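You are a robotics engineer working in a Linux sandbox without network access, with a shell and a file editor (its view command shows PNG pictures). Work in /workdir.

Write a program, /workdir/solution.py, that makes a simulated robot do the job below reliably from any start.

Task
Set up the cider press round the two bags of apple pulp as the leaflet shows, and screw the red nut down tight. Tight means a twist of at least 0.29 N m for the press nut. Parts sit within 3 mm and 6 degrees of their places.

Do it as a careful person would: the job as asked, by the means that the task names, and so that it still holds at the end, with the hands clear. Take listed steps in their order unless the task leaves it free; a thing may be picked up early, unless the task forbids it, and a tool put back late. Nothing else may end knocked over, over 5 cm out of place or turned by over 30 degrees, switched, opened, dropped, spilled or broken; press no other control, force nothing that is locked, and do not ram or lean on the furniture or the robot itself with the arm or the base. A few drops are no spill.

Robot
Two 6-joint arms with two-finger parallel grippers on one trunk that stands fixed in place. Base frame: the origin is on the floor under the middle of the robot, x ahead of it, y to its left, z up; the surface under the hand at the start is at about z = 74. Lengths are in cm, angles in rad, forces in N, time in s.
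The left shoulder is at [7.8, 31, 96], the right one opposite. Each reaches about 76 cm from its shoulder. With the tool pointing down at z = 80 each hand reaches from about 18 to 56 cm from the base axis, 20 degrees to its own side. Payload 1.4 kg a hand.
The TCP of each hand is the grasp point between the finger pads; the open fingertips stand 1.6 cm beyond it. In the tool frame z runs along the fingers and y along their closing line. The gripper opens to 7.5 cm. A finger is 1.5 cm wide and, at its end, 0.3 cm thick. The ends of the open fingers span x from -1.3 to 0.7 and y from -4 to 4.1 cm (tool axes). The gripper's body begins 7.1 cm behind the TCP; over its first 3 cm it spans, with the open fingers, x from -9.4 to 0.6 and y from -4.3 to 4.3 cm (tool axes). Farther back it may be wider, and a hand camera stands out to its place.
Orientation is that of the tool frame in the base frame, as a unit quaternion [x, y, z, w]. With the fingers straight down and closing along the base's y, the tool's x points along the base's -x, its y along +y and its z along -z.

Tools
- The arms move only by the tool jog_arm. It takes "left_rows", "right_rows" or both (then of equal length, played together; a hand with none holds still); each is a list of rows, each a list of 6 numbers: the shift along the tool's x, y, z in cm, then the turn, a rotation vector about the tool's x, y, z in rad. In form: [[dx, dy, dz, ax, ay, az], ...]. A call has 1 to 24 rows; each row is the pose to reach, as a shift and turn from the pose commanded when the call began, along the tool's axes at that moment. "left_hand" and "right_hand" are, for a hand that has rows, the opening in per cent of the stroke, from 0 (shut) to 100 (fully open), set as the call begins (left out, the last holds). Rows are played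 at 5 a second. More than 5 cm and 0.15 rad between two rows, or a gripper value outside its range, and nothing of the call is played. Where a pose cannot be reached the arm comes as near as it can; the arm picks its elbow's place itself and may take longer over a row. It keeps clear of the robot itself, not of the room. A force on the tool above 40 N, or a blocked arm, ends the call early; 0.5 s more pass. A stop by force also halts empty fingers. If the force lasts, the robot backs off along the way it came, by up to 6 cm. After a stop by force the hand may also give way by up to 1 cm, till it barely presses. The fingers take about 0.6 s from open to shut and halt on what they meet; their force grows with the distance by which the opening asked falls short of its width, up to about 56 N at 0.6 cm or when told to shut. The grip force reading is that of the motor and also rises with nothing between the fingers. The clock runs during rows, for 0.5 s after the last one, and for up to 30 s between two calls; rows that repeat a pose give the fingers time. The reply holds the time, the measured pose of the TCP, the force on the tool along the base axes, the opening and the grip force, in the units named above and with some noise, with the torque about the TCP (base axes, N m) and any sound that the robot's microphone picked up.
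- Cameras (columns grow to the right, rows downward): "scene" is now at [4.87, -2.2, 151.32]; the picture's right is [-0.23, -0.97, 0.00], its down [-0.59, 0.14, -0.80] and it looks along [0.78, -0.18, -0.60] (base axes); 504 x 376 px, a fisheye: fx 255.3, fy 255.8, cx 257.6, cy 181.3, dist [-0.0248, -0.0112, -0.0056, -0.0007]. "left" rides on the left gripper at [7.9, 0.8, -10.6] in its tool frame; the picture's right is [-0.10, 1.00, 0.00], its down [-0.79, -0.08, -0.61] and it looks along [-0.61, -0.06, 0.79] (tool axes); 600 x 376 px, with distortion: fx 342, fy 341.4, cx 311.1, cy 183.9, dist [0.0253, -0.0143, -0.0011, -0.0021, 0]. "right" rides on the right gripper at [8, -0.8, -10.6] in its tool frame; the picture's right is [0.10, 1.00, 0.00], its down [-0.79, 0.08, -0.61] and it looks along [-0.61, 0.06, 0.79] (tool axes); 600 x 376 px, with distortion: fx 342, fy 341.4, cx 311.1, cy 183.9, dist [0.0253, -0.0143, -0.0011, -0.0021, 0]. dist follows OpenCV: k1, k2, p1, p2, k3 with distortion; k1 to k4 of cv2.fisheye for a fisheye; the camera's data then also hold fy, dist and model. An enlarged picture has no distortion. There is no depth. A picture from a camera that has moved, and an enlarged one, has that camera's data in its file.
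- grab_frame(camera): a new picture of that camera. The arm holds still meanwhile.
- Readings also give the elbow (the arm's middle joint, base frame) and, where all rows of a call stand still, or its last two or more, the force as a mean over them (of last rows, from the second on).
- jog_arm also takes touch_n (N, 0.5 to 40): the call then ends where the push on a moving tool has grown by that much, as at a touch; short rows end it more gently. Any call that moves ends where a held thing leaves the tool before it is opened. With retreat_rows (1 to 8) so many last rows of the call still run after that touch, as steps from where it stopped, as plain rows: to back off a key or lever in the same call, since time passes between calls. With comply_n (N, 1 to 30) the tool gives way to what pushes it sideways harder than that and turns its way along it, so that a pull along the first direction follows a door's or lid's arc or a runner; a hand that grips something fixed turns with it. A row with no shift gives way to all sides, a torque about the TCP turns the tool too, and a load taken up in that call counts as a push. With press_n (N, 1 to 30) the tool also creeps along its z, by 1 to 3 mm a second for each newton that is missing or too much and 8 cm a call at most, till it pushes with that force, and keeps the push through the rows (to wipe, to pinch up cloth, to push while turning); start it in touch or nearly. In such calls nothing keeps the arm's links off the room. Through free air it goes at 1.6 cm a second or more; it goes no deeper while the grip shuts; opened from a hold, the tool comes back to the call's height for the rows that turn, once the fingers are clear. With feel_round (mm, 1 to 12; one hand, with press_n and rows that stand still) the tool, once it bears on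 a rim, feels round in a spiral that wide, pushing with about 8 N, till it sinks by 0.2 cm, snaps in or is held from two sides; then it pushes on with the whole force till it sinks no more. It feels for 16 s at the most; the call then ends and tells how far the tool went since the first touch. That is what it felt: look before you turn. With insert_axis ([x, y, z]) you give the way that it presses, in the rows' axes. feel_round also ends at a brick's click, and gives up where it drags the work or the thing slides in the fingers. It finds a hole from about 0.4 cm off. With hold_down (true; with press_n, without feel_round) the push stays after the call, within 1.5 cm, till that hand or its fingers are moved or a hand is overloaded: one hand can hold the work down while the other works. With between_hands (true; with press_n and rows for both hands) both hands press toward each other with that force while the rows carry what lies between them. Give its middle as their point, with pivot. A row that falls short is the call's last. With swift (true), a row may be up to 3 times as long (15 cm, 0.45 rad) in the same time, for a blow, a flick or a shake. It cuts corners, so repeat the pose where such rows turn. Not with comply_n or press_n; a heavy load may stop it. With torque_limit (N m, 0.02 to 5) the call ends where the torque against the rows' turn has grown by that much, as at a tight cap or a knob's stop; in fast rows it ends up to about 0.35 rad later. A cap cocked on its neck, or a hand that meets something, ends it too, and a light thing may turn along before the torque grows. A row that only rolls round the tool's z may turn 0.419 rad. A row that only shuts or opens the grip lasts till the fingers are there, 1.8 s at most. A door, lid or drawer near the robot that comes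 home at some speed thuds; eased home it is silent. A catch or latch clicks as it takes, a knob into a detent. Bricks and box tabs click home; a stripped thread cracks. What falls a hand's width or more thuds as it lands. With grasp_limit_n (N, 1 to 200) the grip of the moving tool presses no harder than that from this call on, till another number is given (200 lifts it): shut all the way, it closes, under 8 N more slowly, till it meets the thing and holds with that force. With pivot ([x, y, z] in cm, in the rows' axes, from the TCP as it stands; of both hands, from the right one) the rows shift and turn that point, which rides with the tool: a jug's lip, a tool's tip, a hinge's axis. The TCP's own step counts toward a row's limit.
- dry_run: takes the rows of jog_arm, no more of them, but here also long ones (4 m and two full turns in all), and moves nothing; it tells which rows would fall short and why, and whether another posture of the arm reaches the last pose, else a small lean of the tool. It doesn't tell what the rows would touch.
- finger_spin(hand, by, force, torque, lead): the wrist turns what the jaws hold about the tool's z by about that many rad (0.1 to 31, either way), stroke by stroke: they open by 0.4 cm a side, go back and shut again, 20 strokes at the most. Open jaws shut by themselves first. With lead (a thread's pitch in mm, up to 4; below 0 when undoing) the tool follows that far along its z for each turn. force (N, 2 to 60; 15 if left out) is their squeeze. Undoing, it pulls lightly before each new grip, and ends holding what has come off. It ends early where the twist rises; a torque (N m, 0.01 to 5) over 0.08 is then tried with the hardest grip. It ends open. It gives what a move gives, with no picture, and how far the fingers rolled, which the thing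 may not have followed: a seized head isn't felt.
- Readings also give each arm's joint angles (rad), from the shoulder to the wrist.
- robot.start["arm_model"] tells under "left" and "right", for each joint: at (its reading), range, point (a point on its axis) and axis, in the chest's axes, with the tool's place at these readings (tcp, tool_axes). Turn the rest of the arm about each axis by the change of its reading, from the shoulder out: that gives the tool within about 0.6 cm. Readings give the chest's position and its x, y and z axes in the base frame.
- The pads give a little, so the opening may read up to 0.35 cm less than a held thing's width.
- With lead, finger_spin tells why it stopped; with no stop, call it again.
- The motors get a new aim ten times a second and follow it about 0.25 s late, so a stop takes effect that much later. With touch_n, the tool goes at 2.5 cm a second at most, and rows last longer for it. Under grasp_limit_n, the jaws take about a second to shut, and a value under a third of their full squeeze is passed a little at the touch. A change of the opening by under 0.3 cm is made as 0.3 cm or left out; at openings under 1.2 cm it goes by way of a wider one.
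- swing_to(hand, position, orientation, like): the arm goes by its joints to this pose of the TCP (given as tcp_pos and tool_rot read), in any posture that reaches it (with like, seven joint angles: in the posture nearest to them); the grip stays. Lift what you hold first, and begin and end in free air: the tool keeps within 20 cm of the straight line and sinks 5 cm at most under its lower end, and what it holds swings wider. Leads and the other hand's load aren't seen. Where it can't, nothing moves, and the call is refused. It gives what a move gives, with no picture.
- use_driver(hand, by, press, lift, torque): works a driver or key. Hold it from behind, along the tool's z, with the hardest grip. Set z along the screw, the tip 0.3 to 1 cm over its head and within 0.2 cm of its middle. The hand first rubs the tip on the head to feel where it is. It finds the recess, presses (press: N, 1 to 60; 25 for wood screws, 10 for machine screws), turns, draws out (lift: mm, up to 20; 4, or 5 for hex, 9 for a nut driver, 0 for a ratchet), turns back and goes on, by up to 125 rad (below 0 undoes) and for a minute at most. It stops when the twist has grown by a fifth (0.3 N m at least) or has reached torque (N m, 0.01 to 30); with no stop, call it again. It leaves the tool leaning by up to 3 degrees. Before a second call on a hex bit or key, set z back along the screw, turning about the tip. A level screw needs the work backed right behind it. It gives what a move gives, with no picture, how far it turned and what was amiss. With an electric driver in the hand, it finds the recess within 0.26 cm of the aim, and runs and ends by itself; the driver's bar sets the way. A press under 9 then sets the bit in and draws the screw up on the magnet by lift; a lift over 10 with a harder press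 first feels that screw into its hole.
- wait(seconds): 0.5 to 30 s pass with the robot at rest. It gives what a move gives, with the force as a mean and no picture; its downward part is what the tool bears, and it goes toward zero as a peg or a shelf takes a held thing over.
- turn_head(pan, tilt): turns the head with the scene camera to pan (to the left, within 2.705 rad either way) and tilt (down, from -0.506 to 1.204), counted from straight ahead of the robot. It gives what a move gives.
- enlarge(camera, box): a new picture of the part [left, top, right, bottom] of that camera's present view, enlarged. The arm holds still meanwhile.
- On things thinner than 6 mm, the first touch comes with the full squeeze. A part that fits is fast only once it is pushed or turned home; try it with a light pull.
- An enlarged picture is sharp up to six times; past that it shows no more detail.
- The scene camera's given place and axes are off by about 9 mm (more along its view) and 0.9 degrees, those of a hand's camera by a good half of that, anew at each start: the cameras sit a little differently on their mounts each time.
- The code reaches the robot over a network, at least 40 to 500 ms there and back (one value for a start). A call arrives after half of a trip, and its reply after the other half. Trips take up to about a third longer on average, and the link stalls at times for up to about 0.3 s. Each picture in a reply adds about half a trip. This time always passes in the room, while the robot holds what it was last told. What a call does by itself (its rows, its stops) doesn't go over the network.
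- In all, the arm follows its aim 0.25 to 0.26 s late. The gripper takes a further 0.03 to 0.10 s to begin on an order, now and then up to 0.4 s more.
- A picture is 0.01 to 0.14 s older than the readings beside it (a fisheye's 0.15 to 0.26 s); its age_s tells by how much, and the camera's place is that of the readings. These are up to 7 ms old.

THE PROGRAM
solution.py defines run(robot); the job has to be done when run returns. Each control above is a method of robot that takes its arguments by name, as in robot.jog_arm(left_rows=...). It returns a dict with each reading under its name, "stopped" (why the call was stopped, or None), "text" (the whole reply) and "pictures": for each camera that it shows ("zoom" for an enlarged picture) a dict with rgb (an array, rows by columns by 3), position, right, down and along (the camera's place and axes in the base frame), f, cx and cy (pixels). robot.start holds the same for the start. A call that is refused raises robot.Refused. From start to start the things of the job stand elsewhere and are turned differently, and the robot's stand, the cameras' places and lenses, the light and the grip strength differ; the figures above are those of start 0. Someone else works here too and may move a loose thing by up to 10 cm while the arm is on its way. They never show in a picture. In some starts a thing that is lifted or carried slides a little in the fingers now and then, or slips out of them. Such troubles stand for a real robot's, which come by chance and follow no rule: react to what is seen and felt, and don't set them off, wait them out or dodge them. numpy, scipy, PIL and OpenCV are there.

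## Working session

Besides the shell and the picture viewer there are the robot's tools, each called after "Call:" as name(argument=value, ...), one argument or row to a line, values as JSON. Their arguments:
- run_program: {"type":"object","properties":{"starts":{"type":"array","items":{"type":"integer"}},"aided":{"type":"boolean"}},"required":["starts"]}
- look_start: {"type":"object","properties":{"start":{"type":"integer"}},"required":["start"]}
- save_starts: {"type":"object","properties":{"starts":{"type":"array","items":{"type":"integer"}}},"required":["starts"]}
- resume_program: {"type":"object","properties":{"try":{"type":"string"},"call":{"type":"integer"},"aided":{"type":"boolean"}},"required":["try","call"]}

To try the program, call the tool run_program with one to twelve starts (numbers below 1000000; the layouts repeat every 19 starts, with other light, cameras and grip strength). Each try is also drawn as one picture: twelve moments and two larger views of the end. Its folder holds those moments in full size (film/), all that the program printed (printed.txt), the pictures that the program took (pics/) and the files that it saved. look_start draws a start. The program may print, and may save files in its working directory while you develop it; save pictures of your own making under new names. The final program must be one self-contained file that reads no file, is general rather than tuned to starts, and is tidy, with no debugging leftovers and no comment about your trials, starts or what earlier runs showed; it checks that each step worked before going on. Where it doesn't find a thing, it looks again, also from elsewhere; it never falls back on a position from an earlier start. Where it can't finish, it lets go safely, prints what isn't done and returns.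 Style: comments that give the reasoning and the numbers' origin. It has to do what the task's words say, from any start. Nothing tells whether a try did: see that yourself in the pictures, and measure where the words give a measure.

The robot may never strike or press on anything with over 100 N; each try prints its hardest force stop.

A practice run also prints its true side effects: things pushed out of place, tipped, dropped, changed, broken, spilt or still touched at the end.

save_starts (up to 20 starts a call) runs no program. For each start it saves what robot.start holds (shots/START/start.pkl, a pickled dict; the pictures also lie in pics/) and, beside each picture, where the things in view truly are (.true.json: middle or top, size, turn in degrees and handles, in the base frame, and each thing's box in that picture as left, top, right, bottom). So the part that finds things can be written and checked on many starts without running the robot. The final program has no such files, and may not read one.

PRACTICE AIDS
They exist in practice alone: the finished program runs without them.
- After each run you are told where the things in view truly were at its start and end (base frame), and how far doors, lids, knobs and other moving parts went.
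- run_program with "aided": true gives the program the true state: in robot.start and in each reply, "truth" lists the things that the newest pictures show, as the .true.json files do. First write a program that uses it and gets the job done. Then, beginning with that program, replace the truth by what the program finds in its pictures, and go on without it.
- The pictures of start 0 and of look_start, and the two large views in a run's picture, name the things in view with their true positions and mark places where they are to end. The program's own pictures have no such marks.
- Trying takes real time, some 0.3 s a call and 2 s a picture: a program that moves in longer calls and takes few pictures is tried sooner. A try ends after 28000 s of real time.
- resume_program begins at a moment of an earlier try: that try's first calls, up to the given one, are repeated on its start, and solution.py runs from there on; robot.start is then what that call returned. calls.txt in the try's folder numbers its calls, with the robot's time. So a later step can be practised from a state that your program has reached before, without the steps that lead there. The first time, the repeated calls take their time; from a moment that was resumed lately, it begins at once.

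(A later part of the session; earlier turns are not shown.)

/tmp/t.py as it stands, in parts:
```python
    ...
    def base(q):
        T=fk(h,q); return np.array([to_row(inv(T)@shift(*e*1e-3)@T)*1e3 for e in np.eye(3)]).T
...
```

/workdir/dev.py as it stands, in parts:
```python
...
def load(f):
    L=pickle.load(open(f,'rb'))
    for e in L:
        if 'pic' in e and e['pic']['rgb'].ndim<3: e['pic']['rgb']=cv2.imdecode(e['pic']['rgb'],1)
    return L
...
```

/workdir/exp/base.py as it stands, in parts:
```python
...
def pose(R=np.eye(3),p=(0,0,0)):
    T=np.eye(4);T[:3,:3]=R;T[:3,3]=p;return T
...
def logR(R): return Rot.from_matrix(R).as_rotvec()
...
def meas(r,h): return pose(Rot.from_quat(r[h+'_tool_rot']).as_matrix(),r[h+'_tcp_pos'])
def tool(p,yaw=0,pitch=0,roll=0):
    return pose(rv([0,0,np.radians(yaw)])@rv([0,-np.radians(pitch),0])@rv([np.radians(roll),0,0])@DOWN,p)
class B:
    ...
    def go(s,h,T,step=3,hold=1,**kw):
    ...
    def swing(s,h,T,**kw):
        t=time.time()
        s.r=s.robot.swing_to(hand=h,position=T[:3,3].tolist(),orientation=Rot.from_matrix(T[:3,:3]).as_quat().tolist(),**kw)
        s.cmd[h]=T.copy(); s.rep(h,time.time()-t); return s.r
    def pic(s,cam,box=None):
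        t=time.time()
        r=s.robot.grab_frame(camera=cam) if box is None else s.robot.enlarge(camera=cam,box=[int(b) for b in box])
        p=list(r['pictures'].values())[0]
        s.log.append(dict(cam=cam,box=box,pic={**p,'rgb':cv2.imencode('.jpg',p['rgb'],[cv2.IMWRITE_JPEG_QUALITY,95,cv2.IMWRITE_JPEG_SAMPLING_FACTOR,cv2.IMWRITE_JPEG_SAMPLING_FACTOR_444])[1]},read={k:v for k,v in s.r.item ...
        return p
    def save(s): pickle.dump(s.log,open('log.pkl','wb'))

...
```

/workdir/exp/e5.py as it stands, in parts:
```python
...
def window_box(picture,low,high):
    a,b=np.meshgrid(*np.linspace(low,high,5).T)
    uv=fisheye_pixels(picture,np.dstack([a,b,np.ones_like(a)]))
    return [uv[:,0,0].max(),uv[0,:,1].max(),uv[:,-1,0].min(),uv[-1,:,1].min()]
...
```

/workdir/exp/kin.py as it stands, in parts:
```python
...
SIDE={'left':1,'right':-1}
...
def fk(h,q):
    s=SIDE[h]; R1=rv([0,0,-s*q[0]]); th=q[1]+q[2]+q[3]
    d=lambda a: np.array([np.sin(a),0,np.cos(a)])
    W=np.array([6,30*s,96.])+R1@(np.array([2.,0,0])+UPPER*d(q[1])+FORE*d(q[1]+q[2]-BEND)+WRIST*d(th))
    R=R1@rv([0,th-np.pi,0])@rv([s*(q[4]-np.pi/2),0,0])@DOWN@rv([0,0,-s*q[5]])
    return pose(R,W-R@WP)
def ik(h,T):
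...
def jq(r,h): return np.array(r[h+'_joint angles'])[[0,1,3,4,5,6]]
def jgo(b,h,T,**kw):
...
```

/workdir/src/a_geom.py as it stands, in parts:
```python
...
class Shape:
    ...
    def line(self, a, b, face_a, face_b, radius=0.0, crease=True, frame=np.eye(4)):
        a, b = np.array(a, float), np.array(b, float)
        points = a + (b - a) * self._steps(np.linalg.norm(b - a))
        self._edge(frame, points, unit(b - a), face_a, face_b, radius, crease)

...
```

Call:
resume_program(
  try="009_start22",
  call=18,
)

```text
start 22: the program ran to its end; ended at 24 s after 10 calls; force stops 1, the hardest at 40 N; side effects: none; picture: runs/011_start22/film.png
truly, at the start (base frame, cm): press pan middle [56.7, 0.0, 83.8], turned -94.0 degrees; oak stave middle [44.4, 25.4, 78.9], turned -15.0 degrees; oak stave middle [40.6, 37.7, 78.9], turned 47.0 degrees; oak stave middle [38.1, 30.6, 78.9], turned 68.0 degrees; oak stave middle [58.5, 28.0, 78.9], turned -90.0 degrees; oak stave middle [64.5, 28.0, 78.9], turned -90.0 degrees; oak stave middle [43.5, 20.2, 78.9], turned -91.0 degrees; oak stave middle [46.5, 21.0, 78.9], turned -90.0 degrees; oak stave middle [54.8, 20.8, 78.9], turned 110.0 degrees; oak stave middle [49.5, 19.5, 78.9], turned -70.0 degrees; oak stave middle [71.0, 15.3, 78.5], turned -177.0 degrees; basket hoop middle [59.3, -32.5, 75.3], turned -90.0 degrees; pulp bag middle [61.5, 34.4, 77.6], turned 174.0 degrees; half board middle [46.6, -35.2, 76.1], turned -90.0 degrees; press block middle [39.5, -21.0, 75.9], turned 0.0 degrees; pulp bag middle [51.3, 41.7, 77.6], turned -5.0 degrees
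truly, at the end (base frame, cm): press pan middle [56.7, 0.0, 83.8], turned -94.0 degrees; oak stave middle [44.4, 25.4, 78.9], turned -15.0 degrees; oak stave middle [40.6, 37.7, 78.9], turned 47.0 degrees; oak stave middle [38.1, 30.6, 78.9], turned 68.0 degrees; oak stave middle [58.5, 28.0, 78.9], turned -90.0 degrees; oak stave middle [64.5, 28.0, 78.9], turned -90.0 degrees; oak stave middle [43.5, 20.2, 78.9], turned -91.0 degrees; oak stave middle [46.5, 21.0, 78.9], turned -90.0 degrees; oak stave middle [54.8, 20.8, 78.9], turned 110.0 degrees; oak stave middle [49.5, 19.5, 78.9], turned -70.0 degrees; oak stave middle [71.0, 15.3, 78.5], turned -177.0 degrees; basket hoop middle [59.3, -32.5, 75.3], turned -90.0 degrees; pulp bag middle [61.5, 34.4, 77.6], turned 174.0 degrees; half board middle [46.6, -35.2, 76.1], turned -90.0 degrees; press block middle [39.5, -21.0, 75.9], turned 0.0 degrees; pulp bag middle [51.3, 41.7, 77.6], turned -5.0 degrees
every row is in reach
[-0.1, 0.9, 0.7, 1.0, 1.57, 0] [ 0.004  0.001  0.005 -0.002 -0.003 -0.002] [5.9, -0.2, 1.6] None 
[-0.1, 1.0, 0.55, 1.0, 1.57, 0] [ 0.006 -0.03   0.028 -0.028  0.003  0.   ] [-7.5, -0.2, -2.5] None 
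[-0.1, 1.05, 0.45, 1.0, 1.57, 0] [ 0.004 -0.038  0.035 -0.038  0.001  0.002] [-6.1, -0.2, -1.0] None 
[-0.1, 1.1, 0.38, 1.0, 1.57, 0] [0.009 0.034 0.159 0.018 0.004 0.   ] [1.6, 0.4, -2.4] stopped in row 2 (left hand): the force on the tool passed its limit at 40 N (the readings are from after the stop); the commanded pose is now the measured one so far: 1, the hardest at 40 N
stopped in row 2 (left hand): the force on the tool passed its limit at 40 N (the readings are from after the stop); the commanded pose is now the m
[-0.1, 1.12, 0.32, 1.0, 1.57, 0] [ 0.007 -0.02   0.24  -0.019  0.004  0.   ] [-21.3, -2.1, -5.7] None so far: 1, the hardest at 40 N
[-0.1, 0.9, 0.7, 1.0, 1.57, 0] [ 0.007  0.088  0.009  0.091  0.003 -0.002] [7.0, 1.1, 1.1] None so far: 1, the hardest at 40 N
[-0.1, 0.9, 0.7, 1.4, 1.57, 0] [ 0.006  0.049  0.037 -0.049  0.004 -0.002] [-5.9, -0.5, -2.2] None so far: 1, the hardest at 40 N
[-0.1, 0.9, 0.7, 1.5, 1.57, 0] [ 0.007  0.037  0.071 -0.14   0.006  0.002] [-7.0, -0.6, -3.6] None so far: 1, the hardest at 40 N
[-0.1, 0.9, 0.7, 1.5, 1.57, -0.65] [ 0.007  0.037  0.075 -0.139  0.004  0.008] [-6.0, -0.2, -3.1] None so far: 1, the hardest at 40 N
```

```bash
cd /workdir; cat > /tmp/v.py <<'E'
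exec(open('exp/base.py').read());exec(open('exp/kin.py').read())
for q,e in (([-0.1,0.9,0.7,1.0,1.57,0],[0.004,0.001,0.005,-0.002,-0.003,-0.002]),([-0.1,1.0,0.55,1.0,1.57,0],[0.006,-0.03,0.028,-0.028,0.003,0]),([-0.1,1.05,0.45,1.0,1.57,0],[0.004,-0.038,0.035,-0.038,0.001,0.002])):
    A=fk('left',np.array(q));Bq=fk('left',np.array(q)+e); print(A[:3,3],Bq[:3,3]-A[:3,3],np.degrees(logR(Bq[:3,:3]@A[:3,:3].T)))
E
python /tmp/v.py; ls runs/011_start22/film; cat runs/011_start22/calls.txt | tail -12
```

```text
[61.674 35.573 94.844] [-0.018 -0.268 -0.203] [-0.111  0.219 -0.416]
[64.033 35.809 94.383] [ 0.245 -0.278  1.011] [ 0.307 -1.697 -0.246]
[65.462 35.953 94.979] [ 0.37  -0.197  1.396] [ 0.205 -2.34  -0.104]
00_11s.png
01_11s.png
02_17s.png
03_17s.png
04_17s.png
05_17s.png
06_22s.png
07_22s.png
08_22s.png
09_22s.png
10_24s.png
11_24s.png
17 11.3 s jog_arm
18 12.3 s jog_arm
19 12.4 s dry_run
20 14.1 s jog_arm
21 15.1 s jog_arm
22 16.1 s jog_arm
23 17.2 s jog_arm
24 18.2 s jog_arm
25 19.4 s jog_arm
26 21.2 s jog_arm
27 22.3 s jog_arm
28 24.3 s jog_arm
```

View /workdir/runs/011_start22/film.png

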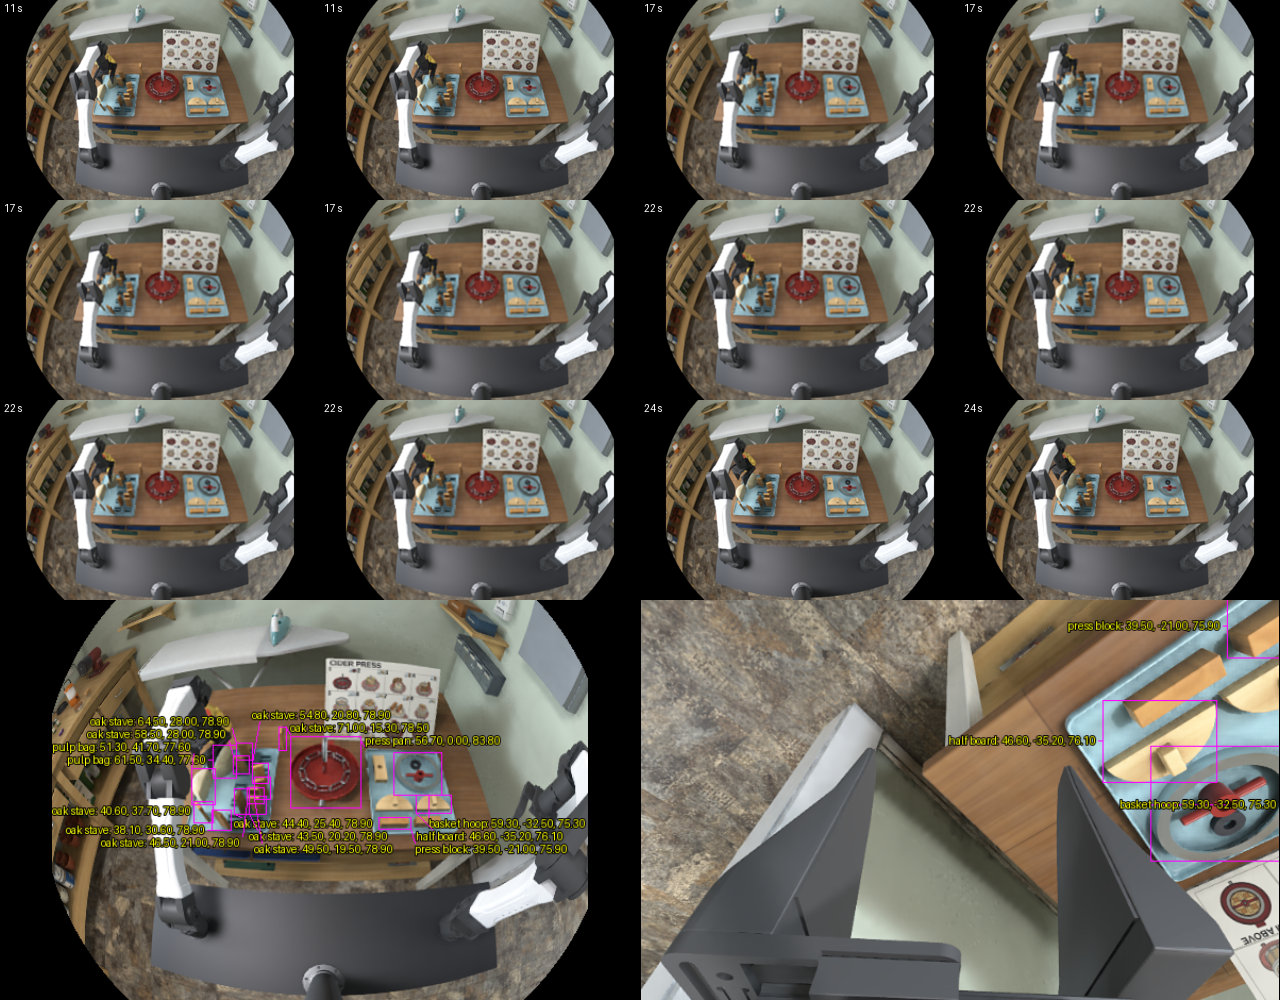

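```bash
cd /workdir; cat > exp/e6.py <<'E'
def run(robot):
    b=B(robot); b.quiet=1
    b.rep=lambda *a:None
    def to(q,hold=0):
        T=fk('left',np.array(q)); jgo(b,'left',T)
        if hold: b.go('left',T,hold=hold)
        M=meas(b.r,'left'); print(q[1:4],(1000*(jq(b.r,'left')-q)).round()[1:4],(M[:3,3]-T[:3,3]).round(1)[[0,2]],round(b.r['left_force'][0]),str(b.r['stopped'])[:9],'%.1f'%b.r['clock'])
    for j2,j5 in ((0.8,1.2),(1.3,-0.1)):
        b.swing('left',fk('left',np.array([-0.1,j2-0.2,1.2,j5,1.57,0])))
        for e in (1.0,0.85,0.75,0.68,0.62,0.57,0.52,0.47):
            to([-0.1,round(j2+0.4-e/2,2),e,j5,1.57,0])
        to([-0.1,round(j2+0.4-e/2,2),e,j5,1.57,0],6)
        to([-0.1,j2-0.2,1.2,j5,1.57,0])
    q=[-0.1,1.0,0.42,1.2,1.57,0]; b.swing('left',fk('left',np.array(q))); print(jq(b.r,'left')-q,b.r['left_force'],b.r['stopped'])
E
cat exp/base.py exp/kin.py exp/e6.py > solution.py
```

```text
(no output)
```

Call:
resume_program(
  try="009_start22",
  call=18,
)

```text
start 22: the program ran to its end; ended at 43 s after 25 calls; force stops 1, the hardest at 40 N; side effects: none; picture: runs/012_start22/film.png
truly, at the start (base frame, cm): press pan middle [56.7, 0.0, 83.8], turned -94.0 degrees; oak stave middle [44.4, 25.4, 78.9], turned -15.0 degrees; oak stave middle [40.6, 37.7, 78.9], turned 47.0 degrees; oak stave middle [38.1, 30.6, 78.9], turned 68.0 degrees; oak stave middle [58.5, 28.0, 78.9], turned -90.0 degrees; oak stave middle [64.5, 28.0, 78.9], turned -90.0 degrees; oak stave middle [43.5, 20.2, 78.9], turned -91.0 degrees; oak stave middle [46.5, 21.0, 78.9], turned -90.0 degrees; oak stave middle [54.8, 20.8, 78.9], turned 110.0 degrees; oak stave middle [49.5, 19.5, 78.9], turned -70.0 degrees; oak stave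 middle [71.0, 15.3, 78.5], turned -177.0 degrees; basket hoop middle [59.3, -32.5, 75.3], turned -90.0 degrees; pulp bag middle [61.5, 34.4, 77.6], turned 174.0 degrees; half board middle [46.6, -35.2, 76.1], turned -90.0 degrees; press block middle [39.5, -21.0, 75.9], turned 0.0 degrees; pulp bag middle [51.3, 41.7, 77.6], turned -5.0 degrees
truly, at the end (base frame, cm): press pan middle [56.7, 0.0, 83.8], turned -94.0 degrees; oak stave middle [49.2, 26.5, 78.9], turned -17.0 degrees; oak stave middle [45.8, 39.0, 78.9], turned 45.0 degrees; oak stave middle [43.0, 32.0, 78.9], turned 66.0 degrees; oak stave middle [63.4, 28.7, 78.9], turned -92.0 degrees; oak stave middle [69.4, 28.5, 78.9], turned -92.0 degrees; oak stave middle [48.1, 21.4, 78.9], turned -93.0 degrees; oak stave middle [51.1, 22.1, 78.9], turned -92.0 degrees; oak stave middle [59.4, 21.6, 78.9], turned 108.0 degrees; oak stave middle [54.1, 20.5, 78.9], turned -72.0 degrees; oak stave middle [71.0, 15.3, 78.5], turned -177.0 degrees; basket hoop middle [59.3, -32.5, 75.3], turned -90.0 degrees; pulp bag middle [67.9, 35.1, 77.6], turned 172.0 degrees; half board middle [46.6, -35.2, 76.1], turned -90.0 degrees; press block middle [39.5, -21.0, 75.9], turned 0.0 degrees; pulp bag middle [56.6, 42.7, 77.6], turned -6.0 degrees
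[0.7, 1.0, 1.2] [3. 0. 4.] [-0.1 -0.2] -1 None 14.7
[0.78, 0.85, 1.2] [-3. 10. -8.] [ 0.  -0.1] 7 None 15.7
[0.83, 0.75, 1.2] [-4.  7. -1.] [-0.1  0. ] -5 None 16.7
[0.86, 0.68, 1.2] [-3.  2.  3.] [-0.1 -0. ] -6 None 17.8
[0.89, 0.62, 1.2] [-7.  3. -3.] [0.  0.3] -8 None 18.8
[0.92, 0.57, 1.2] [-11.  18. -11.] [-0.   0.1] -7 None 19.8
[0.94, 0.52, 1.2] [ 2.  4. -1.] [ 0.  -0.3] 3 None 20.9
[0.97, 0.47, 1.2] [-17.  38. -15.] [-0.2 -0.2] -12 None 21.9
[0.97, 0.47, 1.2] [-17.  82. -11.] [-0.9 -1.6] -22 None 24.9
[0.6000000000000001, 1.2, 1.2] [ 37. -24.  36.] [-0.4 -0.9] 3 None 26.8
[1.2, 1.0, -0.1] [-69. -12.  55.] [0.4 4.1] -6 None 29.3
[1.28, 0.85, -0.1] [-91.  24. 123.] [-1.1  2.9] -14 None 30.3
[1.33, 0.75, -0.1] [-80.   6.  91.] [-0.4  3.5] -12 None 31.4
[1.36, 0.68, -0.1] [-74.   8.  67.] [-0.1  3.5] -11 None 32.4
[1.39, 0.62, -0.1] [-65.  -6.  55.] [0.1 3.8] -13 None 33.5
[1.42, 0.57, -0.1] [-74.   6.  48.] [0.1 4. ] -13 None 34.7
[1.44, 0.52, -0.1] [-72.  16.  46.] [-0.   3.5] -8 None 35.7
[1.47, 0.47, -0.1] [-124.  111.   30.] [-0.6  3.1] 1 stopped i 36.9
[1.47, 0.47, -0.1] [-117.   82.   37.] [-0.4  4. ] 8 None 40.0
[1.1, 1.2, -0.1] [-82.  13.  79.] [-0.4  3.3] 6 None 41.6
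[ 0.001 -0.012  0.008 -0.015  0.006 -0.003] [-6.3, 0.3, -1.9] None
```

```bash
cd /workdir; cat > exp/e6.py <<'E'
def run(robot):
    b=B(robot); b.quiet=1
    b.rep=lambda *a:None
    def say(q):
        T=fk('left',np.array(q));M=meas(b.r,'left'); print(q[1:4],(1000*(jq(b.r,'left')-q)).round()[1:4],(M[:3,3]-T[:3,3]).round(1)[[0,2]],round(b.r['left_force'][0]),str(b.r['stopped'])[:9],'%.1f'%b.r['clock'])
    A=[-0.1,0.9,0.7,1.0,1.57,0]; C=[-0.1,1.0,0.55,1.0,1.57,0]
    for step,hold in ((3,1),(3,4),(0.5,1)):
        b.swing('left',fk('left',np.array(A))); say(A)
        b.go('left',fk('left',np.array(C)),step,hold); say(C)
        b.go('left',fk('left',np.array(C)),step,4); say(C)
        b.go('left',fk('left',np.array(A)),step,hold); say(A)
    A=[-0.1,0.6,1.3,1.0,1.57,0]; C=[-0.1,0.92,0.66,1.0,1.57,0]
    for step,hold in ((3,1),(1,1)):
        b.swing('left',fk('left',np.array(A))); say(A)
        b.go('left',fk('left',np.array(C)),step,hold); say(C)
        b.go('left',fk('left',np.array(A)),step,hold); say(A)
E
cat exp/base.py exp/kin.py exp/e6.py > solution.py
```

```text
(no output)
```

Call:
resume_program(
  try="009_start22",
  call=18,
)

```text
start 22: the program ran to its end; ended at 42 s after 18 calls; force stops 0; side effects: none; picture: runs/013_start22/film.png
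truly, at the start (base frame, cm): press pan middle [56.7, 0.0, 83.8], turned -94.0 degrees; oak stave middle [44.4, 25.4, 78.9], turned -15.0 degrees; oak stave middle [40.6, 37.7, 78.9], turned 47.0 degrees; oak stave middle [38.1, 30.6, 78.9], turned 68.0 degrees; oak stave middle [58.5, 28.0, 78.9], turned -90.0 degrees; oak stave middle [64.5, 28.0, 78.9], turned -90.0 degrees; oak stave middle [43.5, 20.2, 78.9], turned -91.0 degrees; oak stave middle [46.5, 21.0, 78.9], turned -90.0 degrees; oak stave middle [54.8, 20.8, 78.9], turned 110.0 degrees; oak stave middle [49.5, 19.5, 78.9], turned -70.0 degrees; oak stave middle [71.0, 15.3, 78.5], turned -177.0 degrees; basket hoop middle [59.3, -32.5, 75.3], turned -90.0 degrees; pulp bag middle [61.5, 34.4, 77.6], turned 174.0 degrees; half board middle [46.6, -35.2, 76.1], turned -90.0 degrees; press block middle [39.5, -21.0, 75.9], turned 0.0 degrees; pulp bag middle [51.3, 41.7, 77.6], turned -5.0 degrees
truly, at the end (base frame, cm): press pan middle [56.7, 0.0, 83.8], turned -94.0 degrees; oak stave middle [44.4, 25.4, 78.9], turned -15.0 degrees; oak stave middle [40.6, 37.7, 78.9], turned 47.0 degrees; oak stave middle [38.1, 30.6, 78.9], turned 68.0 degrees; oak stave middle [58.5, 28.0, 78.9], turned -90.0 degrees; oak stave middle [64.5, 28.0, 78.9], turned -90.0 degrees; oak stave middle [43.5, 20.2, 78.9], turned -91.0 degrees; oak stave middle [46.5, 21.0, 78.9], turned -90.0 degrees; oak stave middle [54.8, 20.8, 78.9], turned 110.0 degrees; oak stave middle [49.5, 19.5, 78.9], turned -70.0 degrees; oak stave middle [71.0, 15.3, 78.5], turned -177.0 degrees; basket hoop middle [59.3, -32.5, 75.3], turned -90.0 degrees; pulp bag middle [61.5, 34.4, 77.6], turned 174.0 degrees; half board middle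 [46.6, -35.2, 76.1], turned -90.0 degrees; press block middle [39.5, -21.0, 75.9], turned 0.0 degrees; pulp bag middle [51.3, 41.7, 77.6], turned -5.0 degrees
[0.9, 0.7, 1.0] [ 8. -5.  7.] [-0.  -0.3] 8 None 13.2
[1.0, 0.55, 1.0] [-28.  26. -26.] [0.2 0.9] -8 None 14.3
[1.0, 0.55, 1.0] [-5.  7. -5.] [0.  0.1] -5 None 15.9
[0.9, 0.7, 1.0] [27. -2. 26.] [-0.6 -1.6] 9 None 17.0
[0.9, 0.7, 1.0] [ 15. -12.  12.] [-0.  -0.5] 6 None 17.8
[1.0, 0.55, 1.0] [-14.  -4.   0.] [0.1 0.9] -7 None 19.4
[1.0, 0.55, 1.0] [-14. -12.   0.] [0.2 1.1] -6 None 21.1
[0.9, 0.7, 1.0] [ 13. -11.  12.] [-0.1 -0.4] 6 None 22.7
[0.9, 0.7, 1.0] [13. -2. 12.] [-0.2 -0.7] 5 None 23.5
[1.0, 0.55, 1.0] [ -3.  29. -21.] [ 0.  -0.6] -5 None 25.3
[1.0, 0.55, 1.0] [ -3.  19. -21.] [ 0.2 -0.2] -5 None 26.9
[0.9, 0.7, 1.0] [-3. 10. -5.] [-0.1 -0.2] -7 None 29.0
[0.6, 1.3, 1.0] [ 14. -12.  23.] [-0.3 -0.3] 7 None 30.2
[0.92, 0.66, 1.0] [-18.  40. -30.] [ 0.  -0.1] -7 None 32.0
[0.6, 1.3, 1.0] [  2. -19.  18.] [0.1 0.4] 4 None 33.9
[0.6, 1.3, 1.0] [  4. -14.   9.] [0.1 0.2] -1 None 34.7
[0.92, 0.66, 1.0] [ 7. 10.  5.] [-0.3 -0.8] 6 None 38.3
[0.6, 1.3, 1.0] [ 7. -5.  4.] [ 0.  -0.2] -1 None 41.9
```

```bash
cd /workdir; sed -n '1,9p' exp/e5.py > exp/e7.py; cat >> exp/e7.py <<'E'
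def run(robot):
    b=B(robot); b.quiet=1; b.rep=lambda *a:None
    park={h:tool([22,47*s,100],45*s) for h,s in SIDE.items()}
    for h in SIDE: jgo(b,h,park[h])
    robot.turn_head(pan=0,tilt=1.0)
    sp=b.pic('scene')
    for y in (-0.2,0.22):
        for x in (-0.6,-0.2,0.2,0.6):
            b.pic('scene',window_box(sp,[x-0.225,y-0.225],[x+0.225,y+0.225]))
    b.pic('left'); b.pic('right'); b.save()
    D=[]; h='left'
    def note(tag): D.append((tag,b.r['clock'],ik(h,b.cmd[h])[0],jq(b.r,h),b.cmd[h].copy(),meas(b.r,h),b.r[h+'_force']))
    def rows(Ts,tag,waits=0):
        X=[np.linalg.inv(b.cmd[h])@T for T in Ts]
        b.r=robot.jog_arm(left_rows=[np.r_[x[:3,3],logR(x[:3,:3])].tolist() for x in X]); b.cmd[h]=Ts[-1]; note(tag)
        for i in range(waits): b.r=robot.wait(seconds=0.5+i); note('w')
    for P in (tool([48,26,97],-10,15),tool([60,26,97],-10,35)):
        jgo(b,h,P); note('go'); at=lambda x,y,z:pose(p=[x,y,z])@P
        for d in ((0,0,-2),(0,0,0),(0,0,-2),(-2,2,-2),(0,0,0)):
            rows([at(*d)],'step',2)
        for a,c in ((0,-2),(-2,0),(0,-2),(-2,0)):
            rows([at(0,0,z) for z in np.linspace(a,c,11)[1:]],'ramp',1)
        for z in list(np.arange(-0.15,-1.9,-0.15))+list(np.arange(-1.65,0.01,0.15)): rows([at(0,0,z)],'fine')
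        for y in list(np.arange(-0.1,-0.85,-0.1))+list(np.arange(-0.7,0.01,0.1)): rows([at(0,y,0)],'finey')
        for sgn in (1,-1,1):
            rows([at(0,0,sgn*1.5)],'pre'); q=ik(h,P)[0]
            rows([fk(h,q+sgn*0.025*(1-i//2/11)*(-1)**(i//2)*np.array([.5,1,-1,1,1,1])) for i in range(22)]+[P,P],'dither',1)
    pickle.dump(D,open('fric.pkl','wb'))
E
cat exp/base.py exp/kin.py exp/e7.py > solution.py
```

```text
(no output)
```

Call:
run_program(
  starts=[22,32,35,37],
)

```text
start 22: the program ran to its end; ended at 193 s after 160 calls; force stops 0; side effects: none; picture: runs/014_start22/film.png
truly, at the start (base frame, cm): press pan middle [56.7, 0.0, 83.8], turned -94.0 degrees; oak stave middle [44.4, 25.4, 78.9], turned -15.0 degrees; oak stave middle [40.6, 37.7, 78.9], turned 47.0 degrees; oak stave middle [38.1, 30.6, 78.9], turned 68.0 degrees; oak stave middle [58.5, 28.0, 78.9], turned -90.0 degrees; oak stave middle [64.5, 28.0, 78.9], turned -90.0 degrees; oak stave middle [43.5, 20.2, 78.9], turned -91.0 degrees; oak stave middle [46.5, 21.0, 78.9], turned -90.0 degrees; oak stave middle [54.8, 20.8, 78.9], turned 110.0 degrees; oak stave middle [49.5, 19.5, 78.9], turned -70.0 degrees; oak stave middle [71.0, 15.3, 78.5], turned -177.0 degrees; basket hoop middle [59.3, -32.5, 75.3], turned -90.0 degrees; pulp bag middle [61.5, 34.4, 77.6], turned 174.0 degrees; half board middle [46.6, -35.2, 76.1], turned -90.0 degrees; press block middle [39.5, -21.0, 75.9], turned 0.0 degrees; pulp bag middle [51.3, 41.7, 77.6], turned -5.0 degrees
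truly, at the end (base frame, cm): press pan middle [56.7, 0.0, 83.8], turned -94.0 degrees; oak stave middle [44.4, 25.4, 78.9], turned -15.0 degrees; oak stave middle [40.6, 37.7, 78.9], turned 47.0 degrees; oak stave middle [38.1, 30.6, 78.9], turned 68.0 degrees; oak stave middle [58.5, 28.0, 78.9], turned -90.0 degrees; oak stave middle [64.5, 28.0, 78.9], turned -90.0 degrees; oak stave middle [43.5, 20.2, 78.9], turned -91.0 degrees; oak stave middle [46.5, 21.0, 78.9], turned -90.0 degrees; oak stave middle [54.8, 20.8, 78.9], turned 110.0 degrees; oak stave middle [49.5, 19.5, 78.9], turned -70.0 degrees; oak stave middle [71.0, 15.3, 78.5], turned -177.0 degrees; basket hoop middle [59.3, -32.5, 75.3], turned -90.0 degrees; pulp bag middle [61.5, 34.4, 77.6], turned 174.0 degrees; half board middle [46.6, -35.2, 76.1], turned -90.0 degrees; press block middle [39.5, -21.0, 75.9], turned 0.0 degrees; pulp bag middle [51.3, 41.7, 77.6], turned -5.0 degrees

start 32: the program ran to its end; ended at 223 s after 160 calls; force stops 0; side effects: none; picture: runs/014_start32/film.png
truly, at the start (base frame, cm): press pan middle [51.7, -15.6, 83.8], turned -94.0 degrees; oak stave middle [44.2, 18.3, 78.9], turned -123.0 degrees; oak stave middle [48.6, 17.1, 78.9], turned -55.0 degrees; oak stave middle [51.9, 14.8, 78.9], turned -90.0 degrees; oak stave middle [37.4, 19.1, 78.9], turned -83.0 degrees; oak stave middle [76.8, 1.7, 78.5], turned 57.0 degrees; oak stave middle [39.9, 7.8, 78.9], turned -90.0 degrees; oak stave middle [45.9, 7.8, 78.9], turned -90.0 degrees; oak stave middle [49.7, 7.2, 78.9], turned 106.0 degrees; oak stave middle [57.9, 7.8, 78.9], turned -90.0 degrees; oak stave middle [61.5, 8.7, 78.9], turned 69.0 degrees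; basket hoop middle [59.3, -47.5, 75.3], turned -90.0 degrees; pulp bag middle [59.4, 24.8, 77.6], turned 0.0 degrees; half board middle [46.6, -50.2, 76.1], turned -90.0 degrees; press block middle [39.5, -36.0, 75.9], turned 0.0 degrees; pulp bag middle [44.4, 24.7, 77.6], turned 0.0 degrees
truly, at the end (base frame, cm): press pan middle [51.7, -15.6, 83.8], turned -94.0 degrees; oak stave middle [44.2, 18.3, 78.9], turned -123.0 degrees; oak stave middle [48.6, 17.1, 78.9], turned -55.0 degrees; oak stave middle [51.9, 14.8, 78.9], turned -90.0 degrees; oak stave middle [37.4, 19.1, 78.9], turned -83.0 degrees; oak stave middle [76.8, 1.7, 78.5], turned 57.0 degrees; oak stave middle [39.9, 7.8, 78.9], turned -90.0 degrees; oak stave middle [45.9, 7.8, 78.9], turned -90.0 degrees; oak stave middle [49.7, 7.2, 78.9], turned 106.0 degrees; oak stave middle [57.9, 7.8, 78.9], turned -90.0 degrees; oak stave middle [61.5, 8.7, 78.9], turned 69.0 degrees; basket hoop middle [59.3, -47.5, 75.3], turned -90.0 degrees; pulp bag middle [59.4, 24.8, 77.6], turned 0.0 degrees; half board middle [46.6, -50.2, 76.1], turned -90.0 degrees; press block middle [39.5, -36.0, 75.9], turned 0.0 degrees; pulp bag middle [44.4, 24.7, 77.6], turned 0.0 degrees

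start 35: the program ran to its end; ended at 198 s after 161 calls; force stops 0; side effects: none; picture: runs/014_start35/film.png
truly, at the start (base frame, cm): press pan middle [40.6, 4.7, 83.8], turned -87.0 degrees; oak stave middle [23.2, 35.6, 78.9], turned 37.0 degrees; oak stave middle [29.0, 51.1, 78.5], turned -11.0 degrees; oak stave middle [36.7, 48.1, 78.9], turned -179.0 degrees; oak stave middle [38.2, 37.9, 78.9], turned 174.0 degrees; oak stave middle [49.5, 33.0, 78.9], turned -90.0 degrees; oak stave middle [25.5, 26.0, 78.9], turned -90.0 degrees; oak stave middle [31.5, 26.0, 78.9], turned -90.0 degrees; oak stave middle [37.5, 26.0, 78.9], turned -90.0 degrees; oak stave middle [35.9, 20.2, 78.5], turned 150.0 degrees; oak stave middle [52.7, 26.1, 78.9], turned -90.0 degrees; basket hoop middle [44.6, -27.3, 75.3], turned -87.0 degrees; pulp bag middle [50.9, 43.3, 77.6], turned -96.0 degrees; half board middle [32.0, -30.5, 76.1], turned -87.0 degrees; press block middle [24.3, -16.7, 75.9], turned 3.0 degrees; pulp bag middle [30.0, 43.0, 77.6], turned 0.0 degrees
truly, at the end (base frame, cm): press pan middle [40.6, 4.7, 83.8], turned -87.0 degrees; oak stave middle [23.2, 35.6, 78.9], turned 37.0 degrees; oak stave middle [29.0, 51.1, 78.5], turned -11.0 degrees; oak stave middle [36.7, 48.1, 78.9], turned -179.0 degrees; oak stave middle [38.2, 37.9, 78.9], turned 174.0 degrees; oak stave middle [49.5, 33.0, 78.9], turned -90.0 degrees; oak stave middle [25.5, 26.0, 78.9], turned -90.0 degrees; oak stave middle [31.5, 26.0, 78.9], turned -90.0 degrees; oak stave middle [37.5, 26.0, 78.9], turned -90.0 degrees; oak stave middle [35.9, 20.2, 78.5], turned 150.0 degrees; oak stave middle [52.7, 26.1, 78.9], turned -90.0 degrees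; basket hoop middle [44.6, -27.3, 75.3], turned -87.0 degrees; pulp bag middle [50.9, 43.3, 77.6], turned -96.0 degrees; half board middle [32.0, -30.5, 76.1], turned -87.0 degrees; press block middle [24.3, -16.7, 75.9], turned 3.0 degrees; pulp bag middle [30.0, 43.0, 77.6], turned 0.0 degrees

start 37: the program ran to its end; ended at 231 s after 160 calls; force stops 0; side effects: none; picture: runs/014_start37/film.png
truly, at the start (base frame, cm): press pan middle [32.2, -8.5, 83.8], turned -87.0 degrees; oak stave middle [20.4, 22.3, 78.9], turned 59.0 degrees; oak stave middle [26.5, 18.0, 78.9], turned -90.0 degrees; oak stave middle [29.9, 20.0, 78.9], turned -70.0 degrees; oak stave middle [37.2, 22.7, 78.9], turned 160.0 degrees; oak stave middle [44.5, 18.0, 78.9], turned -90.0 degrees; oak stave middle [20.5, 11.0, 78.9], turned -90.0 degrees; oak stave middle [26.5, 11.0, 78.9], turned -90.0 degrees; oak stave middle [23.6, 12.2, 78.9], turned 98.0 degrees; oak stave middle [38.5, 11.0, 78.9], turned -90.0 degrees; oak stave middle [46.9, 13.3, 78.9], turned -30.0 degrees; basket hoop middle [39.3, -42.5, 75.3], turned -90.0 degrees; pulp bag middle [40.0, 28.0, 77.6], turned 0.0 degrees; half board middle [26.6, -45.2, 76.1], turned -90.0 degrees; press block middle [19.5, -31.0, 75.9], turned 0.0 degrees; pulp bag middle [25.0, 28.0, 77.6], turned 0.0 degrees
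truly, at the end (base frame, cm): press pan middle [39.8, -12.8, 83.8], turned -81.0 degrees; oak stave middle [20.4, 22.3, 78.9], turned 59.0 degrees; oak stave middle [26.5, 18.0, 78.9], turned -90.0 degrees; oak stave middle [29.9, 20.0, 78.9], turned -70.0 degrees; oak stave middle [37.2, 22.7, 78.9], turned 160.0 degrees; oak stave middle [44.5, 18.0, 78.9], turned -90.0 degrees; oak stave middle [20.5, 11.0, 78.9], turned -90.0 degrees; oak stave middle [26.5, 11.0, 78.9], turned -90.0 degrees; oak stave middle [23.6, 12.2, 78.9], turned 98.0 degrees; oak stave middle [38.5, 11.0, 78.9], turned -90.0 degrees; oak stave middle [46.9, 13.3, 78.9], turned -30.0 degrees; basket hoop middle [39.3, -42.5, 75.3], turned -90.0 degrees; pulp bag middle [40.0, 28.0, 77.6], turned 0.0 degrees; half board middle [26.6, -45.2, 76.1], turned -90.0 degrees; press block middle [19.5, -31.0, 75.9], turned 0.0 degrees; pulp bag middle [25.0, 28.0, 77.6], turned 0.0 degrees
```

```bash
cd /workdir
python -c "import matplotlib; print(matplotlib.__version__)"; cat > /tmp/v.py <<'E'
import pickle,numpy as np,cv2
ims=[]
col=[(0,0,0),(0,0,255),(0,160,0),(255,0,0),(200,0,200),(0,160,200)]
for n in (22,32,35,37):
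    D=pickle.load(open(f'runs/014_start{n}/fric.pkl','rb'))
    im=np.full((330,1900,3),255,np.uint8)
    for e in range(-30,31,10): cv2.line(im,(0,165-e*5),(1900,165-e*5),(200,200,200))
    last=None
    for i,d in enumerate(D):
        x=10+i*10
        if d[0]!='w' and d[0]!=last: cv2.putText(im,d[0][:5],(x,12+12*(d[0]=='pre')),0,0.4,(0,0,0)); last=d[0]
        if d[0]=='w': cv2.line(im,(x,320),(x,330),(0,0,0))
        if i:
            for j in range(6): cv2.line(im,(x-10,int(165-5000*(D[i-1][3]-D[i-1][2])[j])),(x,int(165-5000*(d[3]-d[2])[j])),col[j],1,cv2.LINE_AA)
    ims.append(im)
cv2.imwrite('pics/m.png',np.vstack(ims))
E
python /tmp/v.py
```

```text
Traceback (most recent call last):
  File "<string>", line 1, in <module>
    import matplotlib; print(matplotlib.__version__)
    ^^^^^^^^^^^^^^^^^
ModuleNotFoundError: No module named 'matplotlib'
```

View /workdir/pics/m.png

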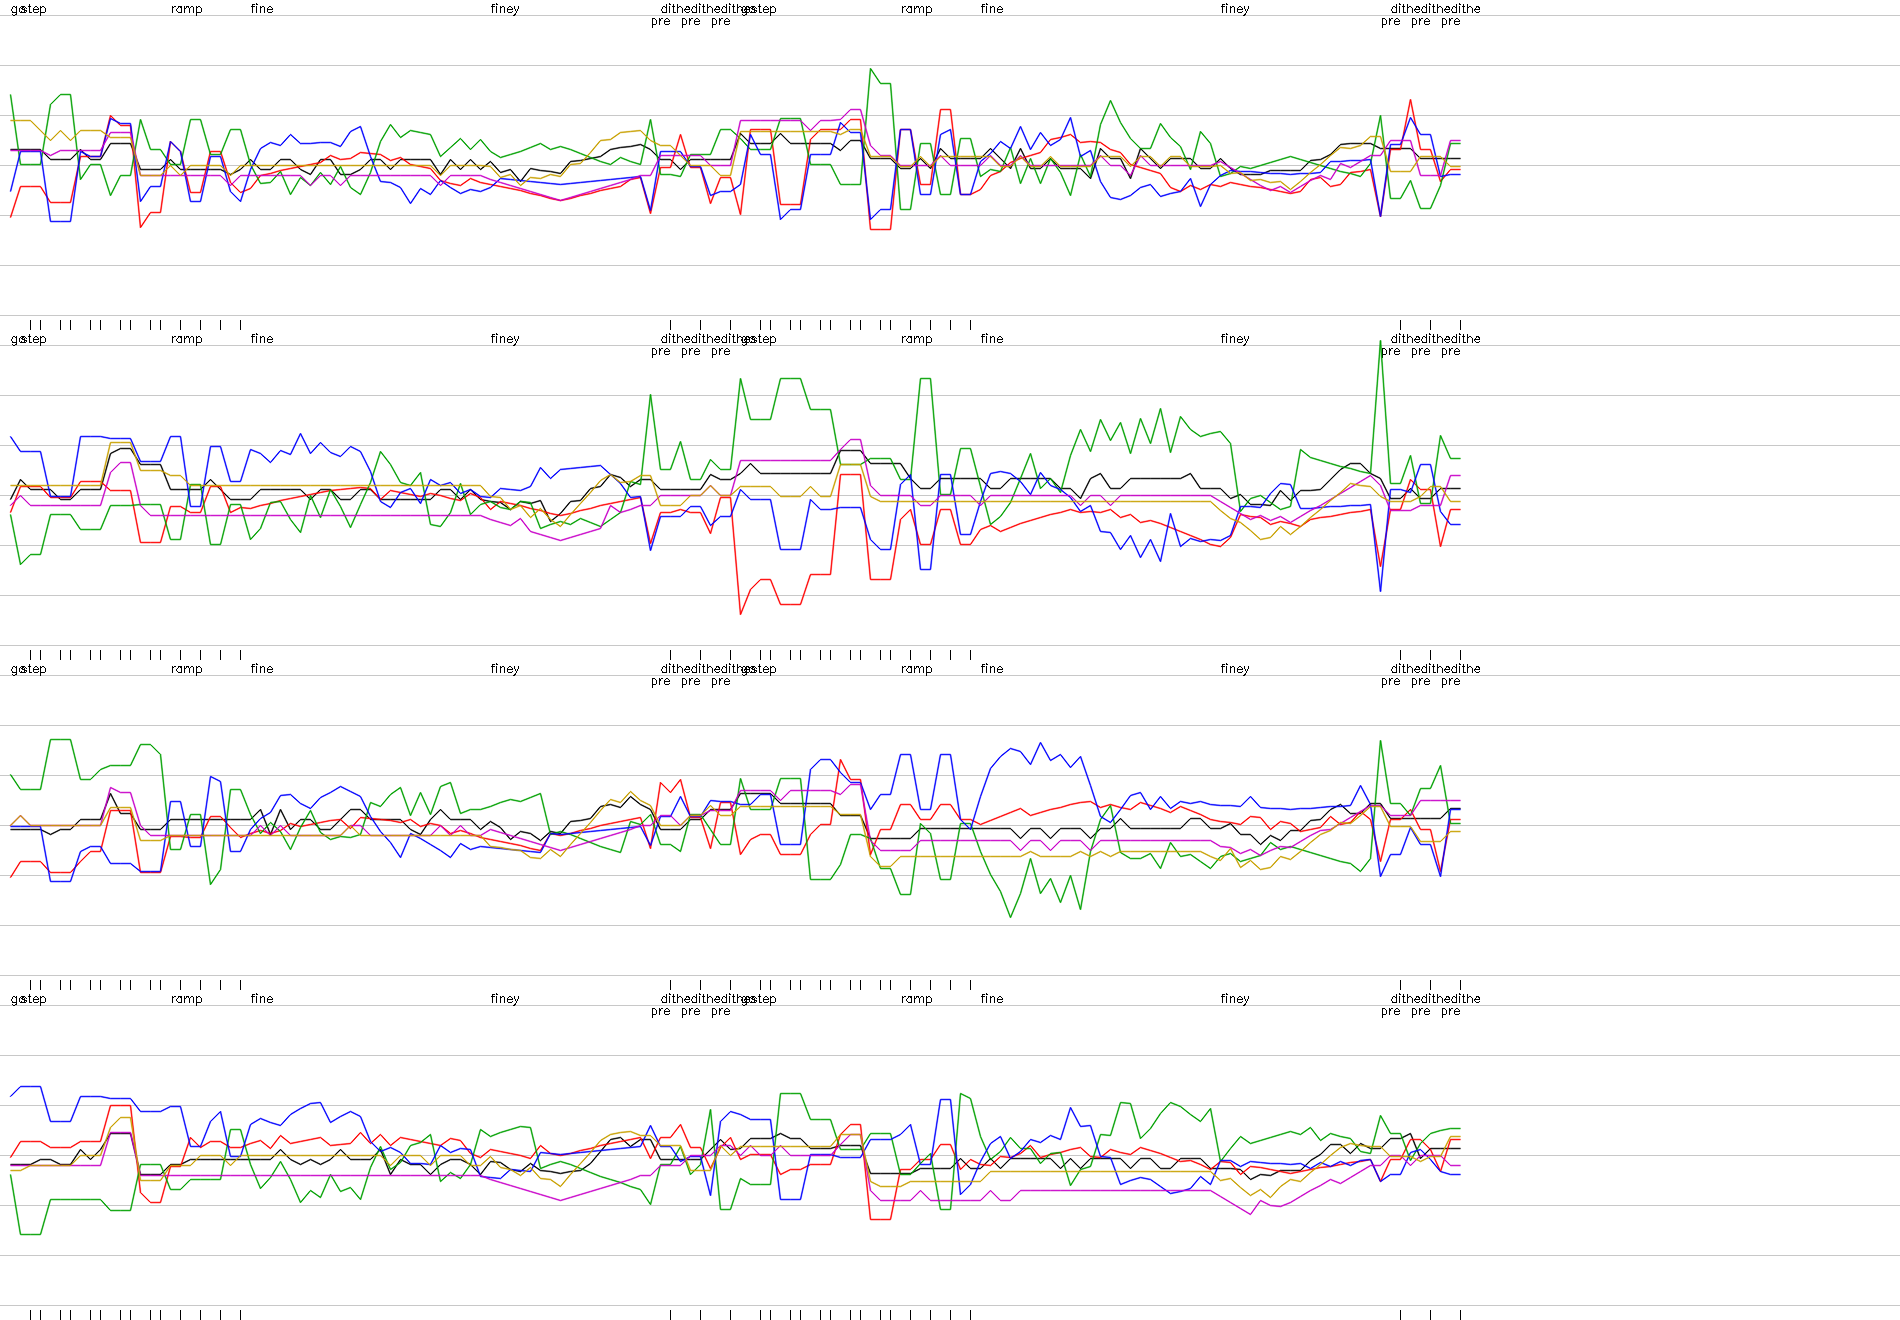

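```bash
cd /workdir; cat > /tmp/v.py <<'E'
import pickle,numpy as np
np.set_printoptions(precision=1,suppress=True,linewidth=220)
for n in (22,32,35,37):
    D=pickle.load(open(f'runs/014_start{n}/fric.pkl','rb'))
    e=lambda d:10*((d[5]@np.linalg.inv(d[4])@np.r_[d[4][:3,3]-[0,0,8],1])[:3]-(d[4][:3,3]-[0,0,8]))
    for half in (D[:len(D)//2],D[len(D)//2:]):
        E=np.array([e(d) for d in half if d[0]=='fine'])
        print(n,'x',E[:,0]); print('   z',E[:,2])
        print('   y',np.array([e(d)[1] for d in half if d[0]=='finey']),'ramp x',np.array([e(d)[0] for d in half if d[0]=='ramp']),'F',np.ptp([d[6] for d in half if d[0]=='fine'],axis=0))
E
python /tmp/v.py
```

```text
22 x [ 0.3  0.  -0.3 -0.9 -0.  -0.8 -0.3 -1.2 -0.5 -1.5 -1.  -0.6 -0.7 -0.8 -1.5 -0.2 -0.2 -0.   0.2  0.7  0.6  0.7  0.9  0.4]
   z [ 1.4  2.   1.6  0.6  1.7  0.4  0.9 -0.4  0.5 -0.4  0.3  0.1 -1.1 -2.6 -2.5 -2.  -2.1 -1.4 -1.2  0.4  0.   0.3  0.6  0.1]
   y [-0.5 -0.  -0.5  0.2 -0.6 -0.5 -0.6 -0.5 -1.6 -1.8 -2.3 -2.5 -2.6 -3.  -2.9 -3.3] ramp x [-1.8  0.5 -1.3  0.2] F [10.9  1.8  3.2]
22 x [ 1.  -0.1 -0.8 -1.5 -1.7 -1.8 -1.1 -1.9 -1.6 -1.4 -1.8 -0.7 -1.8 -2.2 -0.4  0.3  0.4  0.7  0.1  0.6  0.9  1.4  1.2  0.8]
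   z [ 3.3  1.4  0.4 -1.7 -0.6 -2.3 -1.3 -3.5 -3.1 -2.1 -3.3 -2.4 -4.8 -6.  -3.7 -1.5 -0.5  0.1 -1.6  0.8  1.2  2.4  1.1  1.5]
   y [-0.5  0.4  0.4  0.5  0.4  0.1 -0.6  0.2 -0.6 -0.8 -1.4 -1.8 -2.8 -2.4 -2.2 -3. ] ramp x [-0.6  1.2 -1.   0.9] F [12.5  2.1  4.4]
32 x [-0.3 -0.6 -1.3 -2.3 -1.3 -1.8 -2.6 -2.1 -2.8 -2.3 -1.6 -2.2 -2.2 -2.4 -1.2 -1.1 -0.8 -1.   1.   1.4 -0.2 -0.3  0.6  0.6]
   z [ 2.9  2.6  0.8  0.7  0.8  1.8 -0.5  1.  -0.5  0.2  1.3  0.3 -1.1 -2.3 -1.7 -1.  -1.  -0.8  1.6  1.1  0.5 -0.1  0.6  0.7]
   y [-0.7 -0.2  0.2 -0.8 -0.2 -0.9  0.1  0.1 -1.  -1.4 -2.4 -2.9 -2.4 -2.1 -2.  -1.6] ramp x [-1.  -0.1 -0.1 -0.4] F [7.8 1.3 3.8]
32 x [ 0.6  0.7  0.1 -0.5 -1.4 -2.5 -1.5 -1.4 -0.5 -1.7 -2.3 -1.4 -1.8 -0.6 -0.5  0.5  0.1 -0.3 -0.9 -0.6 -0.2 -1.  -0.1 -0.1]
   z [ 3.4  5.   4.1  3.6  1.  -0.7  0.7  0.6  1.3 -0.7 -2.6 -1.1 -2.7 -1.4 -2.  -0.1 -1.3 -0.5 -2.1  0.5 -0.8 -0.1  0.6  0.9]
   y [-0.5  0.1 -0.5  0.2  0.8  0.6 -0.3  0.2 -0.5 -0.9 -0.9 -1.7 -2.7 -3.  -2.8 -2.1] ramp x [-1.3 -0.9 -0.6  0.6] F [12.3  2.1  4.4]
35 x [ 0.  -0.4 -0.9 -0.9 -0.6 -1.2 -2.  -1.7 -1.1 -1.6 -1.2 -1.3 -1.3 -0.6 -0.5 -0.5  0.4 -0.8  0.5 -0.6 -0.9  0.9  0.8  0.3]
   z [ 0.4  0.6  0.4  0.8  1.3  0.2 -1.  -0.2  0.5  0.4  0.8 -0.5 -1.7 -1.3 -1.6 -2.3 -1.  -2.  -0.5 -1.9 -2.  -0.4 -0.5  0. ]
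   y [-0.6 -0.1  0.8  0.1  0.1  0.6 -0.4 -0.  -1.  -1.5 -1.7 -2.2 -2.8 -2.9 -3.  -2.8] ramp x [-0.1  0.8  0.5  0.1] F [10.   2.5  4.6]
35 x [ 0.1  0.2 -0.4  0.4 -0.2 -1.5 -1.  -0.8 -0.1 -0.8 -0.  -1.1 -1.3 -1.7  0.2  0.   0.3  0.3  0.4  0.  -0.1  0.3  0.6  0.6]
   z [ 1.   1.7  2.1  3.2  2.1  0.   1.6  0.5  1.6 -0.1  1.6 -1.4 -2.5 -3.5 -0.4 -0.3 -0.2 -0.7  0.8 -0.3 -0.1  0.2  1.2  1.3]
   y [ 0.  -0.2  0.7  0.3  1.3  0.8  0.6  0.6 -0.1 -1.1 -1.1 -1.4 -1.7 -1.1 -1.6 -2.5] ramp x [-0.2 -0.5 -1.1  0.1] F [9.1 2.  4.3]
37 x [-1.4 -0.2 -0.8 -1.5 -1.3 -0.8 -1.2 -0.7 -0.9 -0.4 -1.   0.1 -0.4 -0.9  0.4  0.1  0.3 -0.5 -0.8  0.5  0.5  0.4  0.2 -0. ]
   z [-0.7  0.8  0.3 -1.3  0.1  0.8  0.2  0.6 -0.1  0.6  0.1  0.7 -0.9 -2.2 -0.1 -1.1 -1.5 -2.  -2.3  0.  -0.1  0.1 -0.2 -1.4]
   y [-0.6 -0.1  0.2  0.3 -0.7 -0.3  0.1  0.1 -0.5 -1.  -1.4 -2.2 -2.5 -2.5 -2.6 -2.2] ramp x [-0.8  0.7 -1.  -1.5] F [9.9 3.1 4.3]
37 x [-0.6 -0.5 -1.1 -0.8 -1.2 -1.5 -0.4 -0.8 -1.3 -0.9 -0.6 -1.2 -1.3 -1.  -1.1 -1.6  0.1  0.1 -0.1 -0.6 -0.7 -0.4 -0.2 -0.4]
   z [-0.4  0.9 -0.7 -0.8 -0.8 -1.6  0.5  0.  -0.9  0.7  0.2  0.1 -1.5 -1.9 -3.3 -3.2 -1.1 -1.5 -2.3 -3.  -1.8 -1.7 -1.1 -1.6]
   y [-0.6 -0.2  0.4  1.   0.5  0.7  0.3 -0.1 -0.4 -1.  -1.2 -1.8 -2.1 -1.7 -1.9 -1. ] ramp x [-0.2  0.8 -0.3 -0.5] F [13.8  2.9  4.7]
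```

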